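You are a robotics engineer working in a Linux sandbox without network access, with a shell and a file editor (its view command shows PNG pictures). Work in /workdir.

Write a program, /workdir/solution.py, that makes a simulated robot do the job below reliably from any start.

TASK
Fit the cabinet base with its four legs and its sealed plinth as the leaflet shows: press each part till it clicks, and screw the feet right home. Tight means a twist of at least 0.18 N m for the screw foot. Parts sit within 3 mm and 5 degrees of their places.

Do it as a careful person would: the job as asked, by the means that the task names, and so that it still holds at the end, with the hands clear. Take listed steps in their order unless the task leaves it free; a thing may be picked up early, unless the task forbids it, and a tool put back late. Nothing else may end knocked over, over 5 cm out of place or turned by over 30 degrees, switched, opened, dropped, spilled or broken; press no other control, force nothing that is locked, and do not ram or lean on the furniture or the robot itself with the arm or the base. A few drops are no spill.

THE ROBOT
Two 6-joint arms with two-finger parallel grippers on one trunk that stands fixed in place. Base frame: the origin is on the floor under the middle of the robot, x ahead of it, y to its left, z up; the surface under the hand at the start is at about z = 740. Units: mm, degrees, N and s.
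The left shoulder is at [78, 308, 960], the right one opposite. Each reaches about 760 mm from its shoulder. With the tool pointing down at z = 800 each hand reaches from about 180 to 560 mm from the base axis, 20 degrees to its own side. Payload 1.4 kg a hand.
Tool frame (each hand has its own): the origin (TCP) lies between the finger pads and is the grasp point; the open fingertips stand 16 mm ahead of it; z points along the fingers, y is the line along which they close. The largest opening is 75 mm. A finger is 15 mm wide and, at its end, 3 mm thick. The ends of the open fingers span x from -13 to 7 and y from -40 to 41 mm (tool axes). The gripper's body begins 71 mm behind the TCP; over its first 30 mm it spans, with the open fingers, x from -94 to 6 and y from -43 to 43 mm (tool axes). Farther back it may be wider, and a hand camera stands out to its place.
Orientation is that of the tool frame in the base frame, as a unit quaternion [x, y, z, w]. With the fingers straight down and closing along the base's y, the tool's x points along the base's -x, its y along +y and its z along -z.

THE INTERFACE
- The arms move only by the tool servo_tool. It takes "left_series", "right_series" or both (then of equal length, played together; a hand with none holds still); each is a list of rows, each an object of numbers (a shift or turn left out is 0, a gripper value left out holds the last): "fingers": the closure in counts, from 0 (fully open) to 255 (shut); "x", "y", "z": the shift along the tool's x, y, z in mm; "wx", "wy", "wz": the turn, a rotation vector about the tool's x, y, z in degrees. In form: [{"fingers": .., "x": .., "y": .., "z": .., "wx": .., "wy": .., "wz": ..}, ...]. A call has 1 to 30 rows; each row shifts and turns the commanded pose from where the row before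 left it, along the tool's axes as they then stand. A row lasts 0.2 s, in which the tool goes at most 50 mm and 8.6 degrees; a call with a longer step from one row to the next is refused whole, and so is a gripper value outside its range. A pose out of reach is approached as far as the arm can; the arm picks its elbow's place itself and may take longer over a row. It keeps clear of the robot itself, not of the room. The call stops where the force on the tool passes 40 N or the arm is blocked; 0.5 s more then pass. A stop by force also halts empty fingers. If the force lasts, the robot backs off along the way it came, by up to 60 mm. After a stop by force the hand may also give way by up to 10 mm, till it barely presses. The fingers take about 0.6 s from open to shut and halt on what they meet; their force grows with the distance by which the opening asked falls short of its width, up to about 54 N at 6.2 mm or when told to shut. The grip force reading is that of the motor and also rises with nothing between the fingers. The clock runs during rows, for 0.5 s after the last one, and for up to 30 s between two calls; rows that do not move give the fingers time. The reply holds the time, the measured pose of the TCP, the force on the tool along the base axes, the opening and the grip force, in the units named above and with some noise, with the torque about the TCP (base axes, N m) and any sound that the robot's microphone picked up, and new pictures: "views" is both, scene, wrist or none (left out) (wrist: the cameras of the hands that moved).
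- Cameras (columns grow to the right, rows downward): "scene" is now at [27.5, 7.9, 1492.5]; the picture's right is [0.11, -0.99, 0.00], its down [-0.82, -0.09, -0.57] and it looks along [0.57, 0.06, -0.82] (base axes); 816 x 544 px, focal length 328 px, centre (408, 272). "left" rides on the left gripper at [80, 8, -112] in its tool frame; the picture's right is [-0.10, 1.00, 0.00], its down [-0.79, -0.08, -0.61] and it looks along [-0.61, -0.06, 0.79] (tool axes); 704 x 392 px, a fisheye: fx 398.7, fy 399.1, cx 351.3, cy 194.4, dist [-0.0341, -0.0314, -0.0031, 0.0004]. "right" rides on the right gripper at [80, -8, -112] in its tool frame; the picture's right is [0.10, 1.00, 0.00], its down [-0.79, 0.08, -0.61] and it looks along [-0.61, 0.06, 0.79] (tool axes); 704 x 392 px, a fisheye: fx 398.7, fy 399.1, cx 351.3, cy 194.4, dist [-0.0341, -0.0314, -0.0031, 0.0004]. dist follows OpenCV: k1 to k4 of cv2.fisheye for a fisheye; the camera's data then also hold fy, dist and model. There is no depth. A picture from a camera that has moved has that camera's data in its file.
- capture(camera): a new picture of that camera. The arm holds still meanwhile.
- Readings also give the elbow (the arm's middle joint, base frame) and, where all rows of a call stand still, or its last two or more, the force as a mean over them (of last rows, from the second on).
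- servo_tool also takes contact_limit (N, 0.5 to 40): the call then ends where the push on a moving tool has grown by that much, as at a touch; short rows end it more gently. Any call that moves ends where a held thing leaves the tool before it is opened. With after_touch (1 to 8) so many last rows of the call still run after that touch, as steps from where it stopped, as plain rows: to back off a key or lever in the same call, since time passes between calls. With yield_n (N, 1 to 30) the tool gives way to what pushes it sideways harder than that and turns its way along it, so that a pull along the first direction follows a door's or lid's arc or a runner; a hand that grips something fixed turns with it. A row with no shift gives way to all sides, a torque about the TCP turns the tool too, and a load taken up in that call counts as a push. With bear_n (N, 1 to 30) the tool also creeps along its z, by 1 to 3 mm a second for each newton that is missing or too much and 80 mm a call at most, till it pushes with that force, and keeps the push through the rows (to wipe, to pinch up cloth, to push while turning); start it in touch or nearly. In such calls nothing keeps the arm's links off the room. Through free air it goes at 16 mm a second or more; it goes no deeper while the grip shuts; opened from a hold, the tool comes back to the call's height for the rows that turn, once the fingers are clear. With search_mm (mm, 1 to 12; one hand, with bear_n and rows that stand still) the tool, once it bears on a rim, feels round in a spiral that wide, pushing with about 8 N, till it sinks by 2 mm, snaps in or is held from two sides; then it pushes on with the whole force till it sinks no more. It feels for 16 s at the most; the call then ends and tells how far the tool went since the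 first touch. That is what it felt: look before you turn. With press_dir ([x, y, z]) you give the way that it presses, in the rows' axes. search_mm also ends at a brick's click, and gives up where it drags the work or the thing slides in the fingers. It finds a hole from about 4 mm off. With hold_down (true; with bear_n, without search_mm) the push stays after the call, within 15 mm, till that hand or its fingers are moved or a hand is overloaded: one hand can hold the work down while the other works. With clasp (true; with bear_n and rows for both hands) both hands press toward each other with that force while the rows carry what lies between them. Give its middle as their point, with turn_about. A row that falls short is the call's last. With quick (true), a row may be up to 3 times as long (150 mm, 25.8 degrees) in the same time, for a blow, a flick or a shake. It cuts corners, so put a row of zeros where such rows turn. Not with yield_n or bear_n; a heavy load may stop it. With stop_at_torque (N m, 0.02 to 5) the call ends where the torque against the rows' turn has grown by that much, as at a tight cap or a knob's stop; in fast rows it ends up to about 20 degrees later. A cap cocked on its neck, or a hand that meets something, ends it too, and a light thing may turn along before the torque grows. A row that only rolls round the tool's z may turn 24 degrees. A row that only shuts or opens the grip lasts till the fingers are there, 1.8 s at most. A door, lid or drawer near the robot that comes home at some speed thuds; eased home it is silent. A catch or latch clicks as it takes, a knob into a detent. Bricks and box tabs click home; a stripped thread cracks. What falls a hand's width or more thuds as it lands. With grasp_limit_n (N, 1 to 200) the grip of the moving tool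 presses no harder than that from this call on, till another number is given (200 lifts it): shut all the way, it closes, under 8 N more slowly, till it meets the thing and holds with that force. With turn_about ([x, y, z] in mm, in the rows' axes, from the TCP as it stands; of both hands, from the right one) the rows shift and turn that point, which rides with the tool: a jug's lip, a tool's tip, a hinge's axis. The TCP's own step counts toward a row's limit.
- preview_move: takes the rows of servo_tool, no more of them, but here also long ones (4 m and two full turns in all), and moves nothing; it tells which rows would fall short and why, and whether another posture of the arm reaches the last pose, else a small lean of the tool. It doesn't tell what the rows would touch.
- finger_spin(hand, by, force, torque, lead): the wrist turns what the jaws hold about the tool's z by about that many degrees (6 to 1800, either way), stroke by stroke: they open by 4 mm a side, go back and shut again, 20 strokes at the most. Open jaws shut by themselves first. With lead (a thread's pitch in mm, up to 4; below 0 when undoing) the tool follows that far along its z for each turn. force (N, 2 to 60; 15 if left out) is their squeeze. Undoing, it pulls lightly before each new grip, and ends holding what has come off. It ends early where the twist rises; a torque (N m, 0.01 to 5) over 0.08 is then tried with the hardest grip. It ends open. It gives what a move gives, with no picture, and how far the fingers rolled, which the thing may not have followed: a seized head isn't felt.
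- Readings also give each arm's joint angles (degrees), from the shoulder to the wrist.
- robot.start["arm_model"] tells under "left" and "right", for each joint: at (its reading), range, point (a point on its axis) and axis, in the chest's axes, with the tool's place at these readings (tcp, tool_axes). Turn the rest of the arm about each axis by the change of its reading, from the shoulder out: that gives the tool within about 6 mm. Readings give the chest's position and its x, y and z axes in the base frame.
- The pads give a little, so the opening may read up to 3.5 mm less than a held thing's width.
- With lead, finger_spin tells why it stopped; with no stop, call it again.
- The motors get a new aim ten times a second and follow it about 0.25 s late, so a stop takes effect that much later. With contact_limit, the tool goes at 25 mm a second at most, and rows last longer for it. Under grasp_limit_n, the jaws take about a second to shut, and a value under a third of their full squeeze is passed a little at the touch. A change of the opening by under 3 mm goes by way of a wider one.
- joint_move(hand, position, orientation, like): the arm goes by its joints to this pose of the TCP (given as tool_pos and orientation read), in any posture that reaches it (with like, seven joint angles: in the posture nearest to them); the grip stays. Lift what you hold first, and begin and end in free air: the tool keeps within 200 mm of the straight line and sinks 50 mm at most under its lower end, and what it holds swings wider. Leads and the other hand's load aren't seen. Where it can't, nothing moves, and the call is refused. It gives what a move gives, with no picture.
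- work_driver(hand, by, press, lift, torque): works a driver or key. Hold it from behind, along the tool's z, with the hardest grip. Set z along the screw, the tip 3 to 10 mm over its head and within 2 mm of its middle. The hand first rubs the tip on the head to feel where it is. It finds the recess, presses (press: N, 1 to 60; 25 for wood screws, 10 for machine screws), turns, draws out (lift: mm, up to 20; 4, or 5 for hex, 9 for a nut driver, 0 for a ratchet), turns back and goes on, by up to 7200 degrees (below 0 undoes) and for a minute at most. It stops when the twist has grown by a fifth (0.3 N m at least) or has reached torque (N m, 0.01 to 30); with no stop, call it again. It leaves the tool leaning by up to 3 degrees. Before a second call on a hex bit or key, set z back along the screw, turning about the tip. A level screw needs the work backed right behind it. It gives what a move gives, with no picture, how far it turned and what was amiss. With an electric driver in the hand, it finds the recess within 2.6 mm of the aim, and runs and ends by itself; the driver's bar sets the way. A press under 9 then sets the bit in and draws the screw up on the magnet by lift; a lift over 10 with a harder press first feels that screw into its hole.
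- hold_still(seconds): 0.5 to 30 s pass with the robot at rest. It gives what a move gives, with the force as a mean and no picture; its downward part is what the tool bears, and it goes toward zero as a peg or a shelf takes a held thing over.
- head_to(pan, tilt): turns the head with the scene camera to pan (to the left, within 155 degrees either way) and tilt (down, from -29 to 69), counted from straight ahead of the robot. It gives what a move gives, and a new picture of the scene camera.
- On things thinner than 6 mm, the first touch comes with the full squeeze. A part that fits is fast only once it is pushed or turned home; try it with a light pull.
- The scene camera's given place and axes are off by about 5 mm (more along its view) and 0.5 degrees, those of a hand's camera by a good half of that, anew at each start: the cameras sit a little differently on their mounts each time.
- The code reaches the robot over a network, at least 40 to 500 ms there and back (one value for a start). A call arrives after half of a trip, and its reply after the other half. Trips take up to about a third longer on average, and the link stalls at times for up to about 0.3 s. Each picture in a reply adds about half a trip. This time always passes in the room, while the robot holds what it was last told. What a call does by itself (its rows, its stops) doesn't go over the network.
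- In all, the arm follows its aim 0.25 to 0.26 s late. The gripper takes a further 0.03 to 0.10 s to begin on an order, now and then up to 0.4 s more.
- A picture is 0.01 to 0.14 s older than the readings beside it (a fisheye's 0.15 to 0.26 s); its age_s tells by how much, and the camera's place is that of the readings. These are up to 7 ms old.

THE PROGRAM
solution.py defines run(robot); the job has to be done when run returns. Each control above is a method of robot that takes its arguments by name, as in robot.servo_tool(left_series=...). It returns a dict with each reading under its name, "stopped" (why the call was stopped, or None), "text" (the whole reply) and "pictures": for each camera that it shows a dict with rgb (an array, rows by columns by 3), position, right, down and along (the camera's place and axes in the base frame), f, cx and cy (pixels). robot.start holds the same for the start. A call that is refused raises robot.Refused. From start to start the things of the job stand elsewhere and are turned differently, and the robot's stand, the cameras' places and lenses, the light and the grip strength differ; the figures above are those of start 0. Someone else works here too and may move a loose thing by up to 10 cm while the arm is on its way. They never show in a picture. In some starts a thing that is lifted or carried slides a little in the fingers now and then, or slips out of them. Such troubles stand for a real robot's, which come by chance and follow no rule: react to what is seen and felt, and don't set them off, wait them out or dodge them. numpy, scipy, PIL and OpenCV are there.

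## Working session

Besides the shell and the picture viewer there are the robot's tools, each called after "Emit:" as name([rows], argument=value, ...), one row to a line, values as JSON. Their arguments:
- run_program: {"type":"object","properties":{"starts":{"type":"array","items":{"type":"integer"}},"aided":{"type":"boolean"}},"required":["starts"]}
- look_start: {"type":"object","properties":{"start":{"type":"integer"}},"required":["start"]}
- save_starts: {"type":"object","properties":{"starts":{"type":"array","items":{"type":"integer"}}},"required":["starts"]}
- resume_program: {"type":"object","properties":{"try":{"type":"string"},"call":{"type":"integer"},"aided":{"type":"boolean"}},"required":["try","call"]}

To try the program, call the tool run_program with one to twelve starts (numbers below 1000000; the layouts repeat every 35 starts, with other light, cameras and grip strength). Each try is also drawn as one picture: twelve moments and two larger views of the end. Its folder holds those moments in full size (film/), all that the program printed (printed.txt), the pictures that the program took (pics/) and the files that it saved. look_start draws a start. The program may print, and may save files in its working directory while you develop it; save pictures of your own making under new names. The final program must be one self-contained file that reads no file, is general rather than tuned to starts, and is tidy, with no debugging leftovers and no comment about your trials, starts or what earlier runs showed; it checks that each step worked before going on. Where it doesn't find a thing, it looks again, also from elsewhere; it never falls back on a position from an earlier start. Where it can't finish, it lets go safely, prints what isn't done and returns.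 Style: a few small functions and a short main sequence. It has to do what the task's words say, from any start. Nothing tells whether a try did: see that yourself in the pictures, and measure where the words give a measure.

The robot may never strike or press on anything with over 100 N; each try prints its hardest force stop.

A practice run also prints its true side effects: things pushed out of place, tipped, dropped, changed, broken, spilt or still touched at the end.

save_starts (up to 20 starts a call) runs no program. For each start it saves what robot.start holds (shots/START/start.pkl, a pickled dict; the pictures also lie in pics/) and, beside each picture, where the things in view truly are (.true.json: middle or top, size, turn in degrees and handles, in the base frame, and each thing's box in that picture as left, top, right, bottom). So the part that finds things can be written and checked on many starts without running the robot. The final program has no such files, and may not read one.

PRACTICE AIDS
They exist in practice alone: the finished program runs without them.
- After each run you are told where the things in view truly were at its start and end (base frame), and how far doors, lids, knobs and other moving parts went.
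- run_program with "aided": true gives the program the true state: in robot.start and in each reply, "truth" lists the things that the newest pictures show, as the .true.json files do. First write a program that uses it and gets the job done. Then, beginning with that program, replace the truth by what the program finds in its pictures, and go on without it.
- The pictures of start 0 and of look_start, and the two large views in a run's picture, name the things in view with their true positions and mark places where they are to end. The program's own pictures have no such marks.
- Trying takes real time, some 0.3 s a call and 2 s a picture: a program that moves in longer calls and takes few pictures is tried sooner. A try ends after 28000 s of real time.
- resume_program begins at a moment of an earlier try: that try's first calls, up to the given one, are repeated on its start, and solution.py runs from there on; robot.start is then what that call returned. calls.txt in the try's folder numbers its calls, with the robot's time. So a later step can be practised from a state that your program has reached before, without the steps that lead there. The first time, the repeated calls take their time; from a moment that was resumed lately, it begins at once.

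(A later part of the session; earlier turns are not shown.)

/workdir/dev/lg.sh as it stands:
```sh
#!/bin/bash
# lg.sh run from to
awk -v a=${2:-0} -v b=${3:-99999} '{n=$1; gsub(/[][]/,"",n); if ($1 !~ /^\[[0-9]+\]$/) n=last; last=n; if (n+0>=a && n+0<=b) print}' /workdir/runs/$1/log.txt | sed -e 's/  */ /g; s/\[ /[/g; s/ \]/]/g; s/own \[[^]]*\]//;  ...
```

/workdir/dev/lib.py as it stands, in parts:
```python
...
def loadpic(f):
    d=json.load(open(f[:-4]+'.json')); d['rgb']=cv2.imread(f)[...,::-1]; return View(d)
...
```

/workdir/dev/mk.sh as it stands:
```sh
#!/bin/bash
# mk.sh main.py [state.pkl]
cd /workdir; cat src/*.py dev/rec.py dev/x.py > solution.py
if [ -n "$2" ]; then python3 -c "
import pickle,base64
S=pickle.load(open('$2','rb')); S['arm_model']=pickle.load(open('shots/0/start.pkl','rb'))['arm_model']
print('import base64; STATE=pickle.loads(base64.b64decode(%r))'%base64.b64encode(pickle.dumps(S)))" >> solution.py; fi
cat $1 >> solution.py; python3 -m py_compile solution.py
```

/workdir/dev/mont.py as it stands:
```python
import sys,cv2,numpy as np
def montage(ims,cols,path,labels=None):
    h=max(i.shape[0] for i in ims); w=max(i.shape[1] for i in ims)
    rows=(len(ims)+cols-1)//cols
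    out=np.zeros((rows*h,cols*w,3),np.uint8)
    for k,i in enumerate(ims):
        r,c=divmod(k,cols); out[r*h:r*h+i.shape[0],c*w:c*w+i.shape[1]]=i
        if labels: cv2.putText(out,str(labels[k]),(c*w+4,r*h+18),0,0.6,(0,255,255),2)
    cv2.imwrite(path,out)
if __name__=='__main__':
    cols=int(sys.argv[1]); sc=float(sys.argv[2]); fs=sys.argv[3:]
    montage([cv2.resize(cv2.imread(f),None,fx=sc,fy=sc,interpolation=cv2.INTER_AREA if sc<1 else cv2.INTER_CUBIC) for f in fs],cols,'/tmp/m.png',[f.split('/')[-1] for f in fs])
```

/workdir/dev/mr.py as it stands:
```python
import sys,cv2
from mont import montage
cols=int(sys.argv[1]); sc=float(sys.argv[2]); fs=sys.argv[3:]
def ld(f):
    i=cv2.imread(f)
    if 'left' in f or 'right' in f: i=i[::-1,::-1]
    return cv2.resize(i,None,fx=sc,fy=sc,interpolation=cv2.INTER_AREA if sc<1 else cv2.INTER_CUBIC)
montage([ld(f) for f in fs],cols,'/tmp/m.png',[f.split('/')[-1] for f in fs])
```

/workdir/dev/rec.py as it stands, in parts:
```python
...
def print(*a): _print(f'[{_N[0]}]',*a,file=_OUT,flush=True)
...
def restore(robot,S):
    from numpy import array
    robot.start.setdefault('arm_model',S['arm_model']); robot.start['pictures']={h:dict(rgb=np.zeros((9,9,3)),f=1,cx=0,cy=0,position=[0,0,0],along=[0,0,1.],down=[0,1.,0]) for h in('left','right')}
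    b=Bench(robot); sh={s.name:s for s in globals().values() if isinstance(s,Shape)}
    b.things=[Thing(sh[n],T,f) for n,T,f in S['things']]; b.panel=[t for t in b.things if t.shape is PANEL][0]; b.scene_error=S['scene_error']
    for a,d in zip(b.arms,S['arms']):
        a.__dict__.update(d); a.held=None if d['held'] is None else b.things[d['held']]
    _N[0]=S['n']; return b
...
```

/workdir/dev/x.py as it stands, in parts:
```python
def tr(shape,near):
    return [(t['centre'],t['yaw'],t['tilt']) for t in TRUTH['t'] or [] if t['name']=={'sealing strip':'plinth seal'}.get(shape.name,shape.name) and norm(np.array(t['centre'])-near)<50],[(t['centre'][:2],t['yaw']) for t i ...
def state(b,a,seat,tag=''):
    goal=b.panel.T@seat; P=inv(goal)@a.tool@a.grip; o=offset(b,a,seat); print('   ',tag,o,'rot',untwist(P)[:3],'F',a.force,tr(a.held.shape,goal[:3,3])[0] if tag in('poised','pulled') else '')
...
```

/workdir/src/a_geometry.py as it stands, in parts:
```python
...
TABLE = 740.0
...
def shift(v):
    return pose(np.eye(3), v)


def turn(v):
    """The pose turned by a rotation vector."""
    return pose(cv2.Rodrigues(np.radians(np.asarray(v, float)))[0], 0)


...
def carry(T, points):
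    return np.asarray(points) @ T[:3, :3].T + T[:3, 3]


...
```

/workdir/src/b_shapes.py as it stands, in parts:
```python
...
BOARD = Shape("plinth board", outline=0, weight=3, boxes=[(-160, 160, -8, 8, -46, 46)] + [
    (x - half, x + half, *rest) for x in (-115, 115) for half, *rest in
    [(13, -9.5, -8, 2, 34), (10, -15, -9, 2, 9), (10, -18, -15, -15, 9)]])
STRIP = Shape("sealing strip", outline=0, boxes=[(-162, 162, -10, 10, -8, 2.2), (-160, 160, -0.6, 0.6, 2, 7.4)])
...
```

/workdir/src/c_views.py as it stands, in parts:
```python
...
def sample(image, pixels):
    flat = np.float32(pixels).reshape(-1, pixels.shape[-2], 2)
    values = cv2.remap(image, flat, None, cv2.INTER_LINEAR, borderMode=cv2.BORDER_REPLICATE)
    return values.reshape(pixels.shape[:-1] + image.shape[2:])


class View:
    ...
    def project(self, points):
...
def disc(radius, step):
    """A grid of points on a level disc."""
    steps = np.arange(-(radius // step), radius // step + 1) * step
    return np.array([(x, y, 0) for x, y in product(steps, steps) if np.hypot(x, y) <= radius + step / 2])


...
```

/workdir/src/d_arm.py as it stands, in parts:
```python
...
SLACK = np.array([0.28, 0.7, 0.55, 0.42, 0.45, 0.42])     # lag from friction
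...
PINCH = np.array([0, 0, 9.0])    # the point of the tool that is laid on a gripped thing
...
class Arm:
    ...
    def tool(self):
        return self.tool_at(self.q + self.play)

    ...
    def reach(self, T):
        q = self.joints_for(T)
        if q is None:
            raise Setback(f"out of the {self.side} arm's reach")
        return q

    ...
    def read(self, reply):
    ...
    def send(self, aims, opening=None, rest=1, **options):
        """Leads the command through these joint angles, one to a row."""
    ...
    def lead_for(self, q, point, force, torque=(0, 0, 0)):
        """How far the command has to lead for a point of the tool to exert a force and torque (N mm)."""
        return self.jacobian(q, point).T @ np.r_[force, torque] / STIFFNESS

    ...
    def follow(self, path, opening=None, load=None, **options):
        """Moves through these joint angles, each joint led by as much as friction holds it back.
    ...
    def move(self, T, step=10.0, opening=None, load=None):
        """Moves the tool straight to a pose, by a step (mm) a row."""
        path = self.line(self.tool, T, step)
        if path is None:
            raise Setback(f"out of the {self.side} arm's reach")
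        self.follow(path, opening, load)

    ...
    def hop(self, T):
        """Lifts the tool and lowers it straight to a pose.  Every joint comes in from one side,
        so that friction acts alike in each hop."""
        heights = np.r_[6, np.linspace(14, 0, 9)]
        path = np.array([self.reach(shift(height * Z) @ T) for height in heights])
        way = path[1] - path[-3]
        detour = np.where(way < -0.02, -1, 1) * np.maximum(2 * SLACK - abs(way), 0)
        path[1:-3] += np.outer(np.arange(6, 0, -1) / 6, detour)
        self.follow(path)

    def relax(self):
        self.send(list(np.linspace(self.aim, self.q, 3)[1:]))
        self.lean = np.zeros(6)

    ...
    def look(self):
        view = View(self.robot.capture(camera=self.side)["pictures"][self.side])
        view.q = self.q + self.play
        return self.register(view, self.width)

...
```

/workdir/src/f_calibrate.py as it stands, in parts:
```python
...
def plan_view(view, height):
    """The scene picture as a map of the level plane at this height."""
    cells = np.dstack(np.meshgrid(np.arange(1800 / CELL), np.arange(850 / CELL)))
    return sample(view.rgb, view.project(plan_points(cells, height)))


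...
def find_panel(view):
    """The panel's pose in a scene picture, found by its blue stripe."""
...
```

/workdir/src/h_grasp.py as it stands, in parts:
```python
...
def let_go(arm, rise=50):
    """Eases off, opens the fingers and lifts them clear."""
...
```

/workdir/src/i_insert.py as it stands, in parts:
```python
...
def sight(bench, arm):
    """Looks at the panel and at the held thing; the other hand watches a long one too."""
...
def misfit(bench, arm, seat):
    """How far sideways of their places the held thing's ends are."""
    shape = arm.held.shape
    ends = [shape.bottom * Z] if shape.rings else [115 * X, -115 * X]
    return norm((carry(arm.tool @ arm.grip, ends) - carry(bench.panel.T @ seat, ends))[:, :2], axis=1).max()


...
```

```bash
cd /workdir; for r in runs/022*; do echo $r; dev/lg.sh $(basename $r) 219 | grep -v "panel 0.[789]"; done
```

```text
runs/022_start17
[219] true ([([444, -105, 859], -110, 0)], [([398, 10], -90.0)])
[220] stroke 230.0 179.99999809090409
[223] foot 0.72 [0. -0. -9.4 -0.5 -0.3 17.9] ([([444, -105, 859], -110, 0)], [([398, 10], -90.0)])
[227] stroke 229.35207481225356 8 [0.5 0.6 130.6 -4.2 -0.7 -5.] [1.7 0.2 1.1] [-0.04, -0.33, 0.08]
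[231] foot 0.76 [-0. -0. 8.5 -0.5 -0.3 14.6] ([([444, -105, 856], 20, 0)], [([398, 10], -90.0)])
[237] stroke 230.00416250740994 8 [0.2 0. 130. 0.1 -0. -4.7] [3.2 0.5 2.4] [-0.12, 0.02, 0.02]
[240] foot 0.75 [0. 0. 3.7 -0.5 -0.4 11.7] ([([444, -105, 853], 150, 0)], [([398, 10], -90.0)])
[244] stroke 229.81926025385627 8 [0. 0. 130.2 0.5 -0.6 -3.5] [3. 0.6 3.4] [-0.26, 0.16, 0.07]
[247] foot 0.75 [0. -0.1 -1.1 -0.6 -0.6 8.4] ([([443, -105, 849], -80, 0)], [([398, 10], -90.0)])
[251] stroke 229.90666972271052 8 [0.4 0.1 130.1 -2.3 -0.7 -3.6] [3.5 1.5 1.7] [-0.18, 0.38, 0.05]
[254] foot 0.75 [-0. -0. -5.9 -0.6 -0.4 4.9] ([([443, -105, 846], 51, 0)], [([398, 10], -90.0)])
[257] stroke 230.05520951403952 8 [0.6 0.3 129.9 -1.3 -0.1 -2.5] [3.5 1.3 2.1] [-0.22, 0.19, 0.06]
[260] foot 0.76 [0. -0. 11.2 -0.4 -0.5 2.] ([([443, -105, 843], -179, 0)], [([398, 10], -90.0)])
[262] stroke 81.19564367937706 8 [0. -0.3 -81.2 0.2 -0.5 -1.7] [-0.9 0.7 1.3] [-0.01, -0.06, 0.05]
[265] foot 0.74 [0. -0. -2. -0.6 -0.5 0.8] ([([443, -105, 842], 100, 0)], [([398, 10], -90.0)])
[268] >> ['stopped in row 14 (right hand): the torque grew by the amount asked; the commanded pose is now the measured one'] stopped in row 14 (right hand): the torque gr
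[268] stroke 41.08407938437882 3 [0.1 -0.3 -41.1 2. 1.7 -1.] [0.1 0.7 1.3] [0.25, -0.57, -0.06]
[270] tight [-0.7 0.2 8.9] -171.1 [-0.3 1.5 -0.5 0.4 0.3 1.] [0.26, -0.6, 0.03] [-3. -0.2 3.6] ([([444, -105, 841], 58, 0)], [([398, 10], -90.0)])
[272] tight [-1.6 1.7 9.] -171.7 [-0.6 1.6 -0.8 0.5 0.2 1.1] [0.09, -0.44, 0.03] [-4.4 -0.3 2.5] ([([444, -105, 841], 57, 0)], [([398, 10], -90.0)])
[274] tight [-1.7 1.7 8.9] -172.1 [-0.6 1.8 -1.1 0.7 0.3 1.6] [0.04, -0.22, 0.03] [-2.1 0.2 3.3] ([([444, -105, 841], 57, 0)], [([398, 10], -90.0)])
[276] tight [-1.8 1.8 8.8] -173.4 [-0.6 1.6 -0.8 0.4 0.7 1.2] [0.16, -0.54, 0.05] [-3.5 -1.1 1.7] ([([444, -105, 841], 56, 0)], [([398, 10], -90.0)])
[278] tight [-1.8 1.4 8.9] -174.2 [-0.6 1.8 -1. 0.6 0.3 1.3] [0, -0.21, 0.07] [-3.6 -0.9 1.1] ([([444, -105, 841], 55, 0)], [([398, 10], -90.0)])
[280] tight [-1.3 1.7 9.] -175.3 [-0.6 1.5 -0.6 0.4 -0. 1.1] [0.17, -0.53, 0.06] [-4.7 -1.4 1.9] ([([444, -105, 841], 54, 0)], [([398, 10], -90.0)])
[282] tight [-1.3 1.8 9.] -176.1 [-0.6 1.6 -0.7 0.4 -0. 1.3] [0.12, -0.55, 0.06] [-4.7 -1.4 1.] ([([444, -105, 841], 53, 0)], [([398, 10], -90.0)])
[284] tight [-1.1 1.8 9.1] -177.3 [-0.6 1.4 -0.4 0.2 -0. 1.] [0.25, -0.48, 0.06] [-1.7 -0.8 3.5] ([([444, -105, 841], 52, 0)], [([398, 10], -90.0)])
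[286] tight [-1.3 1.9 9.] -177.9 [-0.6 1.6 -0.7 0.4 0.3 1.2] [0.04, -0.46, 0.02] [-3.1 -1.8 1.9] ([([444, -105, 841], 51, 0)], [([398, 10], -90.0)])
[288] tight [-1.4 1.8 8.9] -178.8 [-0.6 1.6 -0.8 0.5 0.2 1.3] [0.01, -0.37, 0.07] [-4.3 0.3 0.6] ([([444, -105, 841], 51, 0)], [([398, 10], -90.0)])
[290] tight [-1.3 1.8 9.] 179.8 [-0.6 1.3 -0.2 -0. -0.1 0.9] [0.23, -0.64, 0.07] [-4.7 -0.9 0.6] ([([444, -105, 841], 49, 0)], [([398, 10], -90.0)])
[292] tight [-1. 1.9 8.9] 179.1 [-0.6 1.4 -0.5 -0. -0.1 1.1] [0.08, -0.42, 0.08] [-4.1 -0.3 1.9] ([([444, -105, 841], 48, 0)], [([398, 10], -90.0)])
[294] tight [-1.2 1.8 8.9] 178.2 [-0.6 1.3 -0.3 0.1 0. 1.] [0.19, -0.61, 0.04] [-4.2 -2. 0.9] ([([444, -105, 841], 48, 0)], [([398, 10], -90.0)])
[298] foot 0.74 [0. -0.1 -8.9 -0.6 -0.4 0.4] ([([444, -105, 841], 48, 0)], [([398, 10], -90.0)])
[302] >> ['stopped in row 27 (right hand): the torque grew by the amount asked; the commanded pose is now the measured one'] stopped in row 27 (right hand): the torque gr
[302] stroke 75.67086792340311 3 [0. -0.6 -75.7 2.5 0.1 0.5] [-1. 2.1 1.2] [0.05, -0.31, -0.05]
[304] tight [-0.5 1.6 9.2] 154.2 [-0.4 1.2 -0.1 -0.1 0.2 0.6] [0.08, -0.49, 0.02] [-1.9 0.3 1.3] ([([443, -106, 840], -29, 0)], [([398, 9], -90.0)])
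[306] tight [-0.8 1.9 8.9] 153.5 [-0.6 1.3 -0.3 -0.3 0.3 0.9] [-0.03, -0.37, 0.05] [-3.7 0.2 1.9] ([([443, -106, 840], -29, 0)], [([398, 9], -90.0)])
[308] tight [-0.8 1.9 8.9] 153.0 [-0.6 1.3 -0.4 -0. 0.3 1.2] [-0.01, -0.17, 0.06] [-2.5 0.5 2.4] ([([443, -106, 840], -30, 0)], [([398, 9], -90.0)])
[310] tight [-1. 1.8 9.] 152.0 [-0.6 1.4 -0.5 0.1 0.5 1.2] [-0.09, -0.23, 0.09] [-2.9 -1.2 1.6] ([([443, -106, 840], -31, 0)], [([398, 9], -90.0)])
[312] tight [-0.7 1.6 8.9] 150.8 [-0.6 1.3 -0.4 0.1 -0.2 0.9] [-0.06, -0.19, 0.09] [-3. -0.6 2.1] ([([443, -106, 840], -32, 0)], [([398, 9], -90.0)])
[314] tight [-1.1 1.3 9.] 149.9 [-0.6 1.5 -0.6 0.1 -0.2 1.] [-0.08, -0.09, 0.07] [-3.5 0.5 0.9] ([([443, -106, 840], -33, 0)], [([398, 9], -90.0)])
[316] tight [-1. 1.3 8.8] 149.2 [-0.6 1.6 -0.8 0.3 -0. 1.1] [-0.07, -0.07, 0.05] [-2.2 0.5 2.2] ([([443, -106, 840], -34, 0)], [([398, 9], -90.0)])
[318] tight [-1. 1.5 8.9] 148.0 [-0.5 1.3 -0.2 -0.1 0. 0.9] [-0.09, -0.36, 0.06] [-3.6 0.2 1.] ([([443, -106, 840], -35, 0)], [([398, 9], -90.0)])
[320] tight [-0.9 1.4 8.7] 147.3 [-0.6 1.3 -0.3 -0.2 -0.1 1.1] [-0.04, -0.28, 0.03] [-4.3 -0.6 1.3] ([([443, -106, 840], -36, 0)], [([398, 9], -90.0)])
[322] tight [-1.1 1.6 8.8] 146.2 [-0.6 1.2 -0.2 -0.2 0.2 0.9] [-0.03, -0.19, 0.03] [-3.7 0.1 1.1] ([([443, -106, 840], -37, 0)], [([398, 9], -90.0)])
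[324] tight [-1. 1.8 8.8] 145.4 [-0.6 1.3 -0.4 -0.2 0.4 1.] [-0.05, -0.13, 0.08] [-2.7 -0.1 1.7] ([([443, -106, 840], -38, 0)], [([398, 9], -90.0)])
[326] tight [-0.6 2. 9.] 144.1 [-0.6 0.9 0.3 -0.5 0.3 0.6] [-0.07, -0.46, 0.07] [-0.7 1.6 3.1] ([([443, -106, 840], -39, 0)], [([398, 9], -90.0)])
[328] tight [-0.7 1.7 9.1] 143.5 [-0.6 -0.3 1. -1.1 0.3 1.] [-0.15, -0.18, 0.05] [1.2 2.9 3.] ([([443, -106, 840], -39, 0)], [([398, 9], -90.0)])
[332] foot 0.76 [-0. -0. -6. -0.6 -0.4 -1.2] ([([443, -106, 840], -39, 0)], [([398, 9], -90.0)])
[335] >> ['stopped in row 8 (right hand): the torque grew by the amount asked; the commanded pose is now the measured one'] stopped in row 8 (right hand): the torque grew
[335] stroke 19.38022506027264 3 [-0.1 -0.5 -19.4 1.7 1. -1.6] [-0.1 -0.6 0.1] [0.15, -0.21, -0.09]
[337] tight [0.5 0.1 9.2] -149.5 [-0.1 1.3 -0.1 0.2 0.3 1.] [0.4, -0.64, 0.23] [-1.9 -2.2 2.1] ([([443, -105, 840], -59, 0)], [([398, 9], -90.0)])
[339] tight [0.8 -0.2 9.2] -150.0 [-0.1 1.4 -0.3 0.3 0.4 1.5] [0.42, -0.65, 0.2] [-3.7 -2.9 2.] ([([443, -105, 840], -60, 0)], [([398, 9], -90.0)])
[341] tight [0.4 0.2 9.1] -150.8 [-0.1 1.3 -0.2 0.2 0.5 1.6] [0.49, -0.81, 0.31] [-4.9 -3.6 1.2] ([([444, -105, 840], -60, 1)], [([398, 9], -90.0)])
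[343] tight [0.8 -0.3 9.] -151.9 [-0.1 1.4 -0.3 0.2 0.6 1.5] [0.4, -0.65, 0.28] [-4.6 -3. 1.8] ([([444, -105, 840], -61, 0)], [([398, 9], -90.0)])
[345] tight [0.8 0.4 9.3] -152.7 [-0.1 1.2 -0. 0.1 0.5 1.5] [0.51, -0.86, 0.3] [-2.5 -3.2 1.6] ([([444, -105, 840], -62, 1)], [([398, 9], -90.0)])
[347] tight [0.4 0.2 9.2] -153.3 [-0.2 1.4 -0.3 -0.2 0.6 1.8] [0.41, -0.78, 0.3] [-5.2 -3. 0.6] ([([444, -105, 840], -63, 1)], [([398, 9], -90.0)])
[349] tight [-0. 1.3 9.1] -154.2 [-0.4 1.2 -0. -0.1 0.6 1.7] [0.39, -0.95, 0.33] [-5.2 -3. 1.5] ([([444, -105, 840], -64, 1)], [([398, 9], -90.0)])
[351] tight [0.2 1.2 9.3] -155.2 [-0.4 1.4 -0.3 -0.4 0.2 1.6] [0.35, -0.69, 0.34] [-5. -1.7 0.4] ([([444, -105, 840], -65, 0)], [([398, 9], -90.0)])
[353] tight [0. 1.1 9.4] -155.6 [-0.4 1.6 -0.6 0.5 0.1 2.1] [0.29, -0.68, 0.3] [-2.3 -0.9 1.2] ([([444, -105, 840], -65, 0)], [([398, 9], -90.0)])
[355] tight [-0.4 0.7 9.] -156.6 [-0.4 1.6 -0.7 0.5 0.2 2.1] [0.27, -0.58, 0.34] [-4.3 -3.5 1.] ([([444, -106, 840], -66, 0)], [([398, 9], -90.0)])
[357] tight [-0.4 0.9 8.9] -157.5 [-0.4 1.6 -0.7 0.5 0.3 2.1] [0.35, -0.67, 0.35] [-5. -2.5 0.9] ([([444, -105, 840], -67, 0)], [([398, 9], -90.0)])
[359] tight [-0.2 0.9 8.9] -158.6 [-0.4 1.2 -0.1 -0. 0.5 1.9] [0.5, -1.01, 0.4] [-6.9 -3.1 -0.2] ([([444, -105, 840], -68, 1)], [([398, 9], -90.0)])
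[361] tight [0.1 1.2 8.8] -159.9 [-0.4 1.3 -0.3 -0.5 0.6 1.5] [0.39, -0.77, 0.36] [-5.4 -2.6 1.] ([([444, -105, 840], -69, 0)], [([398, 9], -90.0)])
[365] foot 0.76 [0. -0. 9.5 -0.4 -0.4 -1.4] ([([443, -106, 840], -69, 0)], [([398, 9], -90.0)])
[368] >> ['stopped in row 3 (right hand): the torque grew by the amount asked; the commanded pose is now the measured one'] stopped in row 3 (right hand): the torque grew
[368] stroke 2.0442634686896977 3 [-0.3 -0.1 -2. -0.4 1.2 0.8] [-0.9 -0.7 0.9] [0.54, -0.65, 0.02]
[370] tight [-0.1 -0.2 9.2] -132.1 [-0.1 1.5 -0.4 0.6 0.5 1.1] [0.55, -0.58, 0.35] [-1.7 -2.6 3.4] ([([444, -105, 840], -71, 0)], [([398, 9], -90.0)])
[372] tight [0.3 -1.1 9.] -132.4 [0.1 1.6 -0.7 0.7 0.8 1.9] [0.37, -0.61, 0.45] [-2.3 -2.2 2.6] ([([444, -105, 840], -71, 0)], [([398, 9], -90.0)])
[374] tight [-0.2 -0.1 9.2] -132.3 [0.3 1.6 -0.7 0.5 0.6 2.8] [0.54, -0.7, 0.57] [-3. -4.6 1.2] ([([444, -105, 840], -71, 1)], [([398, 9], -90.0)])
[376] tight [-0.5 0.1 8.9] -132.3 [0.3 1.7 -0.9 0.6 0.9 3.6] [0.56, -0.61, 0.63] [-3.1 -5. 1.4] ([([444, -105, 840], -71, 0)], [([398, 9], -90.0)])
[378] tight [-0.6 0.2 8.9] -132.5 [0.3 1.8 -1.1 0.6 0.9 4.3] [0.55, -0.63, 0.83] [-4.3 -5.3 1.5] ([([444, -105, 840], -71, 0)], [([398, 9], -90.0)])
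[381] plan 48 pitch 30 [4.5 -0. 35.8] 16
[383] pick plinth board right [442.7 -451.6 792.] 0.77 [1.2 0.3 -0.3 -0. 1.8 1.]
[391] watch [-25.2 2.9 20.3 34.9 -14.6 -25.2] 1.256010210281672
[394] inhand 0.65 [1. 0.1 -0.1 0.6 0.7 1.1] 15.9
[396] poised [0. -3.3 -3.1] rot [-0. -0.3 -0.4] F [0.7 0.7 -2.9] [([486, 7, 820], -90, 1)]
[397] poised [-1.1 -1.8 -2.8] rot [-0.1 -0.4 0.2] F [-5.7 -2.2 -4.5] [([485, 8, 820], -90, 1)]
[400] inhand 0.54 [0.1 -0.1 0.1 -0.4 0.7 1.9] 15.9
[400] poised [1.2 -0.6 3.9] rot [0.4 0.2 -0.1] F [-0.6 1.2 -2.8] [([486, 10, 825], -90, 1)]
[401] poised [1.4 1.3 4.1] rot [0.1 0.1 -0.] F [-0.6 -1.5 -2.7] [([486, 12, 825], -90, 1)]
[402] poised [0.1 -1.4 0.4] rot [0.1 -0.2 0.3] F [-1.2 -0.5 -2.3] [([485, 9, 821], -90, 1)]
[403] dip 0 [0.8 -1.2 -7.5] rot [0.3 -0. 0.3] F [-0.2 -0.1 -1.4] 
[404] bear 0 [0.6 -4.9 -15.6] rot [0. -0.7 0.1] F [-0.2 0.6 -1.1] 
[408] inhand 0.53 [0.3 0.2 -0. -0.1 0.6 1.1] 15.9
[408] poised [1. -0.6 0.8] rot [0.4 0.2 -0.3] F [-0.1 -0.1 -3.2] [([485, 10, 820], -90, 1)]
[411] inhand 0.54 [-0.1 -0. 0. -0.2 -0.1 -0.1] 15.9
[411] poised [-1. 1.1 1.3] rot [-0.4 -0.1 0.2] F [0.5 0. -2.8] [([484, 12, 821], -90, 2)]
[414] inhand 0.53 [0.2 0. -0. 0.5 0.4 0.6] 15.9
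[414] poised [0.8 -0.7 0.1] rot [0.2 0. 0.1] F [-0.8 -0.6 -2.8] [([485, 10, 819], -90, 1)]
[417] inhand 0.53 [0.1 -0. 0. -0.2 0.2 0.3] 15.9
[417] poised [0.7 0.9 1.2] rot [0.3 0. -0.1] F [0.1 -0.1 -2.8] [([485, 11, 820], -90, 1)]
[420] inhand 0.52 [0.1 0.1 -0. -0.2 0.1 0.1] 15.9
[420] poised [0.1 -0.7 0.8] rot [0.1 -0.1 0.1] F [1.6 1.1 -2.] [([484, 10, 819], -90, 2)]
[421] dip 1 [1.7 0.1 -1.3] rot [0.4 0.1 0.1] F [1.5 1.7 0.8] 
[422] bear 1 [1.1 -1.9 -13.8] rot [0.2 -0.4 0.1] F [0.9 0.4 -0.8] 
[423] push 4 [-0.5 -1. 1.8] rot [0. -0.6 0.2] F [3.2 1.8 6.1] 
[424] push 8 [-0.5 -1.2 0.6] rot [0.1 -0.6 0.2] F [0.7 0.3 9.9] 
[425] push 12 [-0.9 -2.1 -0.4] rot [0.1 -0.9 0.2] F [1.4 -0. 12.9] 
[426] push 16 [-1.3 -2.5 -1.4] rot [0. -1. 0.2] F [-2.2 -1.9 15.5] 
[427] push 20 [-2.1 -2.8 -2.3] rot [-0.1 -1.1 0.2] F [0. -0.8 19.8] 
[428] push 24 [-4.6 -4.7 -4.8] rot [-0.7 -1.6 0.2] F [-2. -2.8 22.9] 
[431] panel 0.0 [-0. 0. 0. 0. -0. 0.]
[431] inhand 0.54 [0.6 0.7 -0.1 1.2 1.4 2.8] 15.9
[431] relaxed [3.5 -2.1 5.7] rot [0.5 0.1 -0.1] F [1.6 -0.4 3.5] 
[435] true ([([485, 9, 804], -90, 1)], [([398, 9], -90.0)])
[436] plan 80 pitch 20 [-3.1 0. 9.5] 20
[440] pick sealing strip left [523. 492. 748.] 0.73 [2.2 0.2 -0.6 3.4 -0. -0.4]
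[448] watch [14.6 18.7 -9.7 63.5 32. -16.9] 4.091078296057946
[451] inhand 0.55 [1.1 -0.6 -0.1 -5.2 -0.2 -3.] 19.3
[455] inhand 0.63 [1.5 0.2 -0.1 0.6 -0.2 -0.7] 19.3
[455] poised [-1.2 0.5 -5.9] rot [1.3 0.6 -0.1] F [2.3 -2.4 0.] []
[455] Traceback (most recent call last):
 File "solution.py", line 1281, in run
 try: main(Rec(robot))
 ~~~~^^^^^^^^^^^^
 File "solution.py", line 1317, in run
 xfit(b,STRIP,shift([0,93.3,92]))
 ~~~~^^^^^^^^^^^^^^^^^^^^^^^^^^^^
 File "solution.py", line 1303, in xfit
 a,t,g=xfetch(b,shape,seat); s=hover(b,a,seat); a.send([]); dump(b); n=a.clicks; enter(b,a,s,tries)
 ~~~~~^^^^^^^^^^^^^
 File "solution.py", line 1110, in enter
 arm.hop(bench.panel.T @ poised @ inv(arm.grip))
 ~~~~~~~^^^^^^^^^^^^^^^^^^^^^^^^^^^^^^^^^^^^^^^^
 File "solution.py", line 609, in hop
 path = np.array([self.reach(shift(height * Z) @ T) for height in heights])
 ~~~~~~~~~~^^^^^^^^^^^^^^^^^^^^^^^
 File "solution.py", line 523, in reach
 raise Setback(f"out of the {self.side} arm's reach")
<run_path>.Setback: out of the left arm's reach

[455] real 559.7504987716675 cpu 11.503227538 pics 85
```

```bash
cd /workdir && grep ">>" runs/022_start17/log.txt | cut -c1-100; ls runs/022_start17/*.pkl runs/022_start17/d04[3-5]*; ls runs/022_start17/film runs/022_start17/pics | tail -8; cd dev; python3 mr.py 2 1 $(ls ../runs/022_start17/pics/*.png | tail -4)
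```

```text
[268]    >> ['stopped in row 14 (right hand): the torque grew by the amount asked; the commanded pos
[302]    >> ['stopped in row 27 (right hand): the torque grew by the amount asked; the commanded pos
[335]    >> ['stopped in row 8 (right hand): the torque grew by the amount asked; the commanded pose
[368]    >> ['stopped in row 3 (right hand): the torque grew by the amount asked; the commanded pose
runs/022_start17/d0430_t.jpg
runs/022_start17/d0431_h0.jpg
runs/022_start17/d0431_h1.jpg
runs/022_start17/d0431_t.jpg
runs/022_start17/d0440_p.jpg
runs/022_start17/d0450_t.jpg
runs/022_start17/d0451_h0.jpg
runs/022_start17/d0451_h1.jpg
runs/022_start17/d0451_t.jpg
runs/022_start17/d0454_t.jpg
runs/022_start17/d0455_h0.jpg
runs/022_start17/d0455_h1.jpg
runs/022_start17/d0455_t.jpg
runs/022_start17/log.pkl
runs/022_start17/state0206.pkl
runs/022_start17/state0220.pkl
runs/022_start17/state0381.pkl
runs/022_start17/state0395.pkl
runs/022_start17/state0436.pkl
runs/022_start17/state0452.pkl
498_left.json
498_left.png
499_right.json
499_right.png
502_left.json
502_left.png
503_right.json
503_right.png
```

View /tmp/m.png

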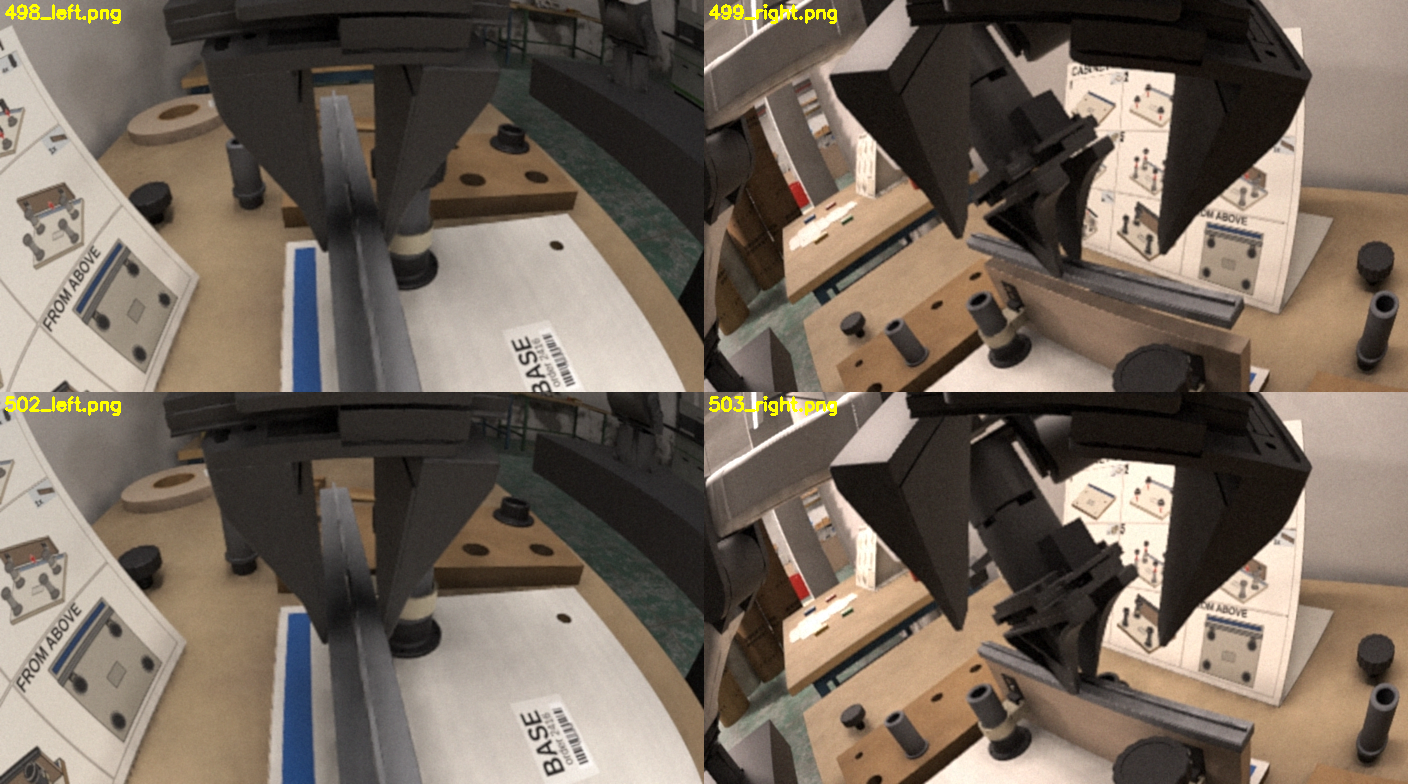

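```bash
cd /workdir && python3 - <<'EOF'
s=open('src/d_arm.py').read()
a=s.index('        heights = np.r_[6,'); b=s.index('    def relax(self')
s=s[:a]+'''        end = self.reach(T)
        way = 3 * (end - self.reach(shift(-5 * Z) @ T))
        detour = np.where(way < -0.02, -1, 1) * np.maximum(2 * SLACK - 0.75 * abs(way), 0)
        shares = np.linspace(1, 0, 9)[:, None]
        self.follow([end + way / 2, *(end + shares * way + np.maximum(shares - 0.25, 0) / 0.75 * detour)])

'''+s[b:]
open('src/d_arm.py','w').write(s)
EOF
cat > dev/m9.py <<'EOF'
@harness
def run(robot):
    b=restore(robot,STATE); a=b.arms[0]; seat=shift([0,93.3,92])
    if (inv(b.panel.T)@a.tool@a.grip)[0,0]<0: seat=seat@turn(Z*180)
    print(a.q)
    def T(): robot.capture(camera='scene'); print('      T',tr(STRIP,carry(b.panel.T,(0,93,92)))[0],tr(BOARD,carry(b.panel.T,(0,93,46)))[0])
    for k in range(4):
        poised=shift(13*Z)@seat
        for _ in range(5):
            a.hop(b.panel.T@poised@inv(a.grip))
            if misfit(b,a,poised)<1.2: sight(b,a)
            state(b,a,poised,'poised')
            if misfit(b,a,poised)<.9: break
        a.move(shift(-10*Z)@a.tool,1.5,load=0); state(b,a,seat,'dip'); T()
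        for f in (3,3,4,4,4):
            a.send([a.aim+a.lead_for(a.q,PINCH,-f*Z)]); state(b,a,seat,'bear'); T()
            if a.clicks: break
        sight(b,a); state(b,a,seat,'seen'); a.relax()
        if a.clicks: break
    let_go(a,30); T(); b.arms[1].look()
EOF
dev/mk.sh dev/m9.py runs/022_start17/state0452.pkl
```

```text
(no output)
```

Emit:
resume_program(try="022_start17", call=452, aided=true)

```text
start 17: the program ran to its end; ended at 766 s after 22 calls; force stops 0; side effects: none; picture: runs/023_start17/film.png
truly, at the start (base frame, mm): cabinet base panel middle [398.0, 10.0, 749.0], turned -90.0 degrees; plinth clip middle [436.0, 238.0, 773.0], turned -50.0 degrees; plinth clip middle [480.0, -237.0, 773.0], turned 133.0 degrees; plinth board middle [443.0, -449.0, 792.0], turned 164.0 degrees; leg socket middle [401.0, 567.0, 757.0], turned -76.0 degrees; leg tube middle [275.0, 230.0, 786.0], turned -90.0 degrees; screw foot middle [301.0, 439.0, 759.0], turned -93.0 degrees; leg socket middle [260.0, -302.0, 771.0], turned -93.0 degrees; leg tube middle [586.0, -248.0, 779.0], turned -176.0 degrees; screw foot middle [698.0, -228.0, 759.0], turned -17.0 degrees; leg socket middle [566.0, 74.0, 757.0], turned 127.0 degrees; leg tube middle [355.0, 230.0, 786.0], turned -90.0 degrees; screw foot middle [657.0, 371.0, 759.0], turned -176.0 degrees; leg socket middle [340.0, -306.0, 771.0], turned -93.0 degrees; leg tube middle [345.0, -221.0, 786.0], turned -93.0 degrees; screw foot middle [500.0, -315.0, 762.0], turned -93.0 degrees
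truly, at the end (base frame, mm): cabinet base panel middle [398.0, 9.0, 749.0], turned -90.0 degrees; plinth clip middle [451.0, 124.0, 794.0], turned -90.0 degrees; plinth clip middle [452.0, -106.0, 794.0], turned -90.0 degrees; plinth board middle [485.0, 9.0, 804.0], turned -90.0 degrees; leg socket middle [443.0, 125.0, 765.0], turned -150.0 degrees; leg tube middle [443.0, 125.0, 803.0], turned -105.0 degrees; screw foot middle [301.0, 439.0, 759.0], turned -93.0 degrees; leg socket middle [260.0, -302.0, 771.0], turned -93.0 degrees; leg tube middle [586.0, -248.0, 779.0], turned -176.0 degrees; screw foot middle [698.0, -228.0, 759.0], turned -17.0 degrees; leg socket middle [566.0, 74.0, 757.0], turned 126.0 degrees; leg tube middle [355.0, 230.0, 786.0], turned -90.0 degrees; leg socket middle [444.0, -105.0, 765.0], turned -61.0 degrees; leg tube middle [444.0, -105.0, 803.0], turned -120.0 degrees; screw foot middle [444.0, -105.0, 840.0], turned -71.0 degrees; plinth seal middle [490.0, 9.0, 849.0], turned -90.0 degrees
EXC  T(); b.arms[1].look()
    ~~~~~~^^^^^^
  File "solution.py", line 1012, in let_go
    arm.move(above(arm.tool, rise))
    ~~~~~~~~^^^^^^^^^^^^^^^^^^^^^^^
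  File "solution.py", line 597, in move
    raise Setback(f"out of the {self.side} arm's reach")
<run_path>.Setback: out of the left arm's reach
```

```bash
cd /workdir; for r in runs/023*; do echo $r; dev/lg.sh $(basename $r) 219 | grep -v "panel 0.[789]"; done
```

```text
runs/023_start17
[452] [-31.3 58. -53.1 74.5 -19.6 55.2]
[453] poised [-2.3 0.7 -4.8] rot [-0.4 0.3 -0.1] F [-2. 2.8 -1.5] [([490, 10, 860], -90, 3)]
[456] inhand 0.61 [0.8 0.4 0. 0.3 -0.2 0.3] 19.6
[456] poised [-0.6 0.9 -1.5] rot [0.6 0.5 -0.] F [3. -1.7 -0.1] []
[457] poised [1.3 0.2 1.7] rot [0.3 0. 0.1] F [4.6 -2.8 -0.9] []
[458] poised [-1.1 0.5 -2.2] rot [-0.4 0.2 0.2] F [4. -1.9 0.1] []
[461] inhand 0.61 [-0.4 -0.1 -0.1 -0.2 0. 0.1] 19.6
[461] poised [-0.2 0.4 -0.2] rot [-0.4 0. -0.2] F [3. -1.5 -0.8] []
[462] dip [-0.5 0.6 3.8] rot [-0.3 -0.1 -0.2] F [3.5 -1.2 0.5] 
[463] T [([491, 9, 855], -90, 4)] [([485, 9, 804], -90, 1)]
[464] bear [-0.7 1.2 1.6] rot [-0.4 0.1 -0.2] F [0. 0.4 0.7] 
[465] T [([491, 9, 853], -90, 4)] [([486, 9, 804], -90, 1)]
[466] bear [1. 0.4 -0.2] rot [-0.1 0.2 -0.3] F [0.7 1.1 0.8] 
[467] T [([493, 9, 851], -90, 3)] [([487, 9, 804], -90, 2)]
[468] >> ['heard: snap'] None
[468] bear [2. 1.1 -2.1] rot [-0.1 0.3 -0.2] F [1.2 -0.3 5.3] 
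[469] T [([494, 9, 849], -90, 3)] [([487, 9, 805], -90, 3)]
[471] inhand 0.61 [0.4 -0.3 0. 0.3 0.1 1.2] 19.6
[471] seen [2.5 0.1 -0.6] rot [0.4 -0.1 -0.2] F [1.2 -0.3 5.3] 
[474] Traceback (most recent call last):
 File "solution.py", line 1280, in run
 try: main(Rec(robot))
 ~~~~^^^^^^^^^^^^
 File "solution.py", line 1327, in run
 let_go(a,30); T(); b.arms[1].look()
 ~~~~~~^^^^^^
 File "solution.py", line 1012, in let_go
 arm.move(above(arm.tool, rise))
 ~~~~~~~~^^^^^^^^^^^^^^^^^^^^^^^
 File "solution.py", line 597, in move
 raise Setback(f"out of the {self.side} arm's reach")
<run_path>.Setback: out of the left arm's reach

[474] real 50.86728382110596 cpu 1.07397373 pics 6
```

```bash
cd /workdir/dev && cat > t34.py <<'EOF'
from lib import *
ims=[]
for f in sys.argv[1:]:
    f=f if f.endswith('png') else f'../shots/{f}/pics/000_scene.png'
    v=loadpic(f); p=plan_view(v,TABLE+20)[::-1,::-1]; ims.append(np.uint8(p[...,::-1])[:,60:-60])
montage(ims,2,'/tmp/m.png',sys.argv[1:])
EOF
ls ../runs/*/pics/*scene.png | grep -v /000_ | head -20; python3 t34.py $(ls ../runs/014_start2/pics/*scene.png | tail -1) $(ls ../runs/006_start29/pics/*scene.png | tail -1) 3 22 28 30
```

```text
../runs/004_start24/pics/097_scene.png
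../runs/005_start15/pics/004_scene.png
../runs/005_start29/pics/004_scene.png
../runs/005_start6/pics/004_scene.png
../runs/007_start6/pics/004_scene.png
../runs/008_start15/pics/004_scene.png
../runs/008_start6/pics/004_scene.png
../runs/014_start17/pics/004_scene.png
../runs/014_start2/pics/004_scene.png
../runs/014_start6/pics/004_scene.png
../runs/017_start15/pics/004_scene.png
../runs/017_start17/pics/004_scene.png
../runs/023_start17/pics/512_scene.png
../runs/023_start17/pics/514_scene.png
../runs/023_start17/pics/516_scene.png
../runs/023_start17/pics/518_scene.png
```

View /tmp/m.png

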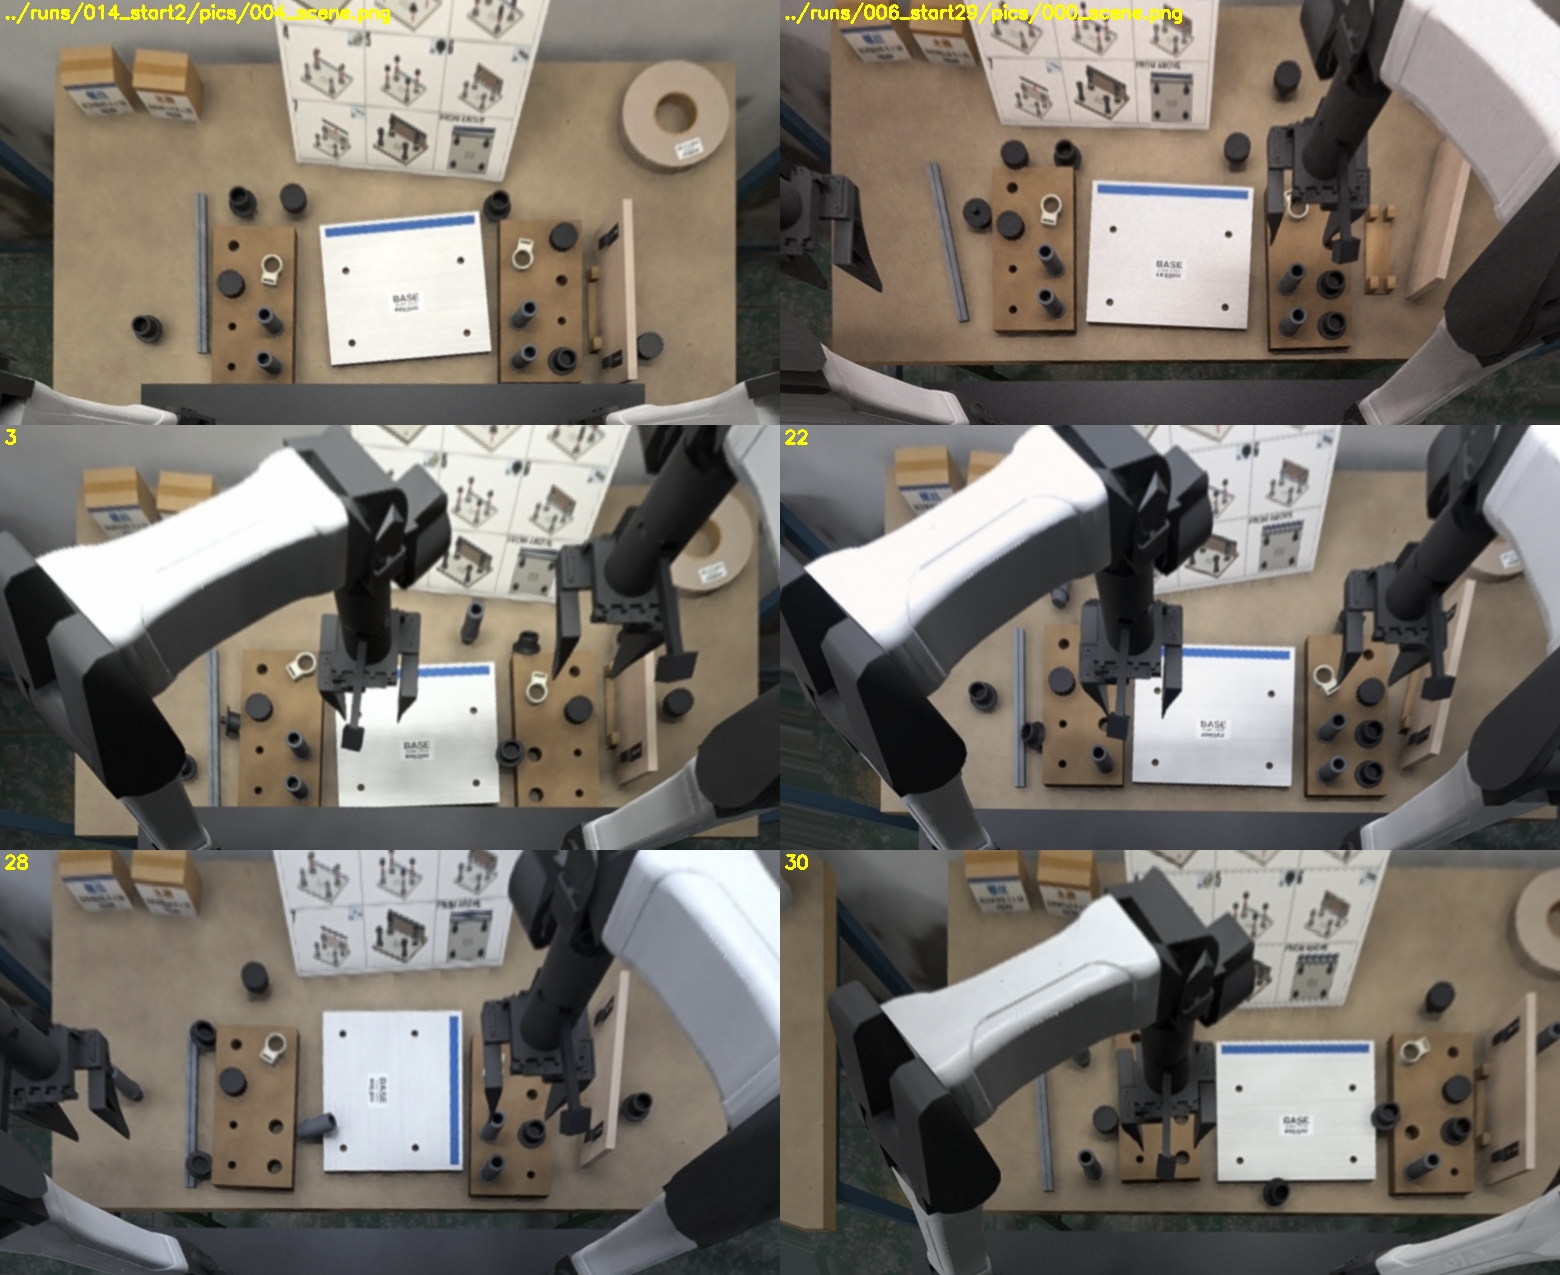

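```bash
cd /workdir/dev && cat > t35.py <<'EOF'
from lib import *
ims=[]
fs=['../runs/014_start2/pics/004_scene.png','../runs/005_start29/pics/004_scene.png','../runs/008_start15/pics/004_scene.png','../runs/014_start6/pics/004_scene.png']
for f in fs:
    v=loadpic(f); P=find_panel(v); white=np.median(sample(v.rgb,v.project(carry(P,disc(100,20)))),0); print(white)
    p=plan_view(v,TABLE+20)[::-1,::-1]/white; r,g,b=np.moveaxis(p,2,0)
    w=(r-b)/(r+b+.1); 
    ims.append(cv2.applyColorMap(np.uint8(np.clip((w+.1)/.6,0,1)*255),cv2.COLORMAP_JET)[:,60:-60])
    ims.append(cv2.applyColorMap(np.uint8(np.clip(g,0,1)*255),cv2.COLORMAP_JET)[:,60:-60])
montage(ims,2,'/tmp/m.png',['']*8)
EOF
python3 t35.py
```

```text
[249.89 247.55 239.97]
[236.8  232.57 231.33]
[237.79 234.94 237.67]
[238.33 236.77 236.54]
```

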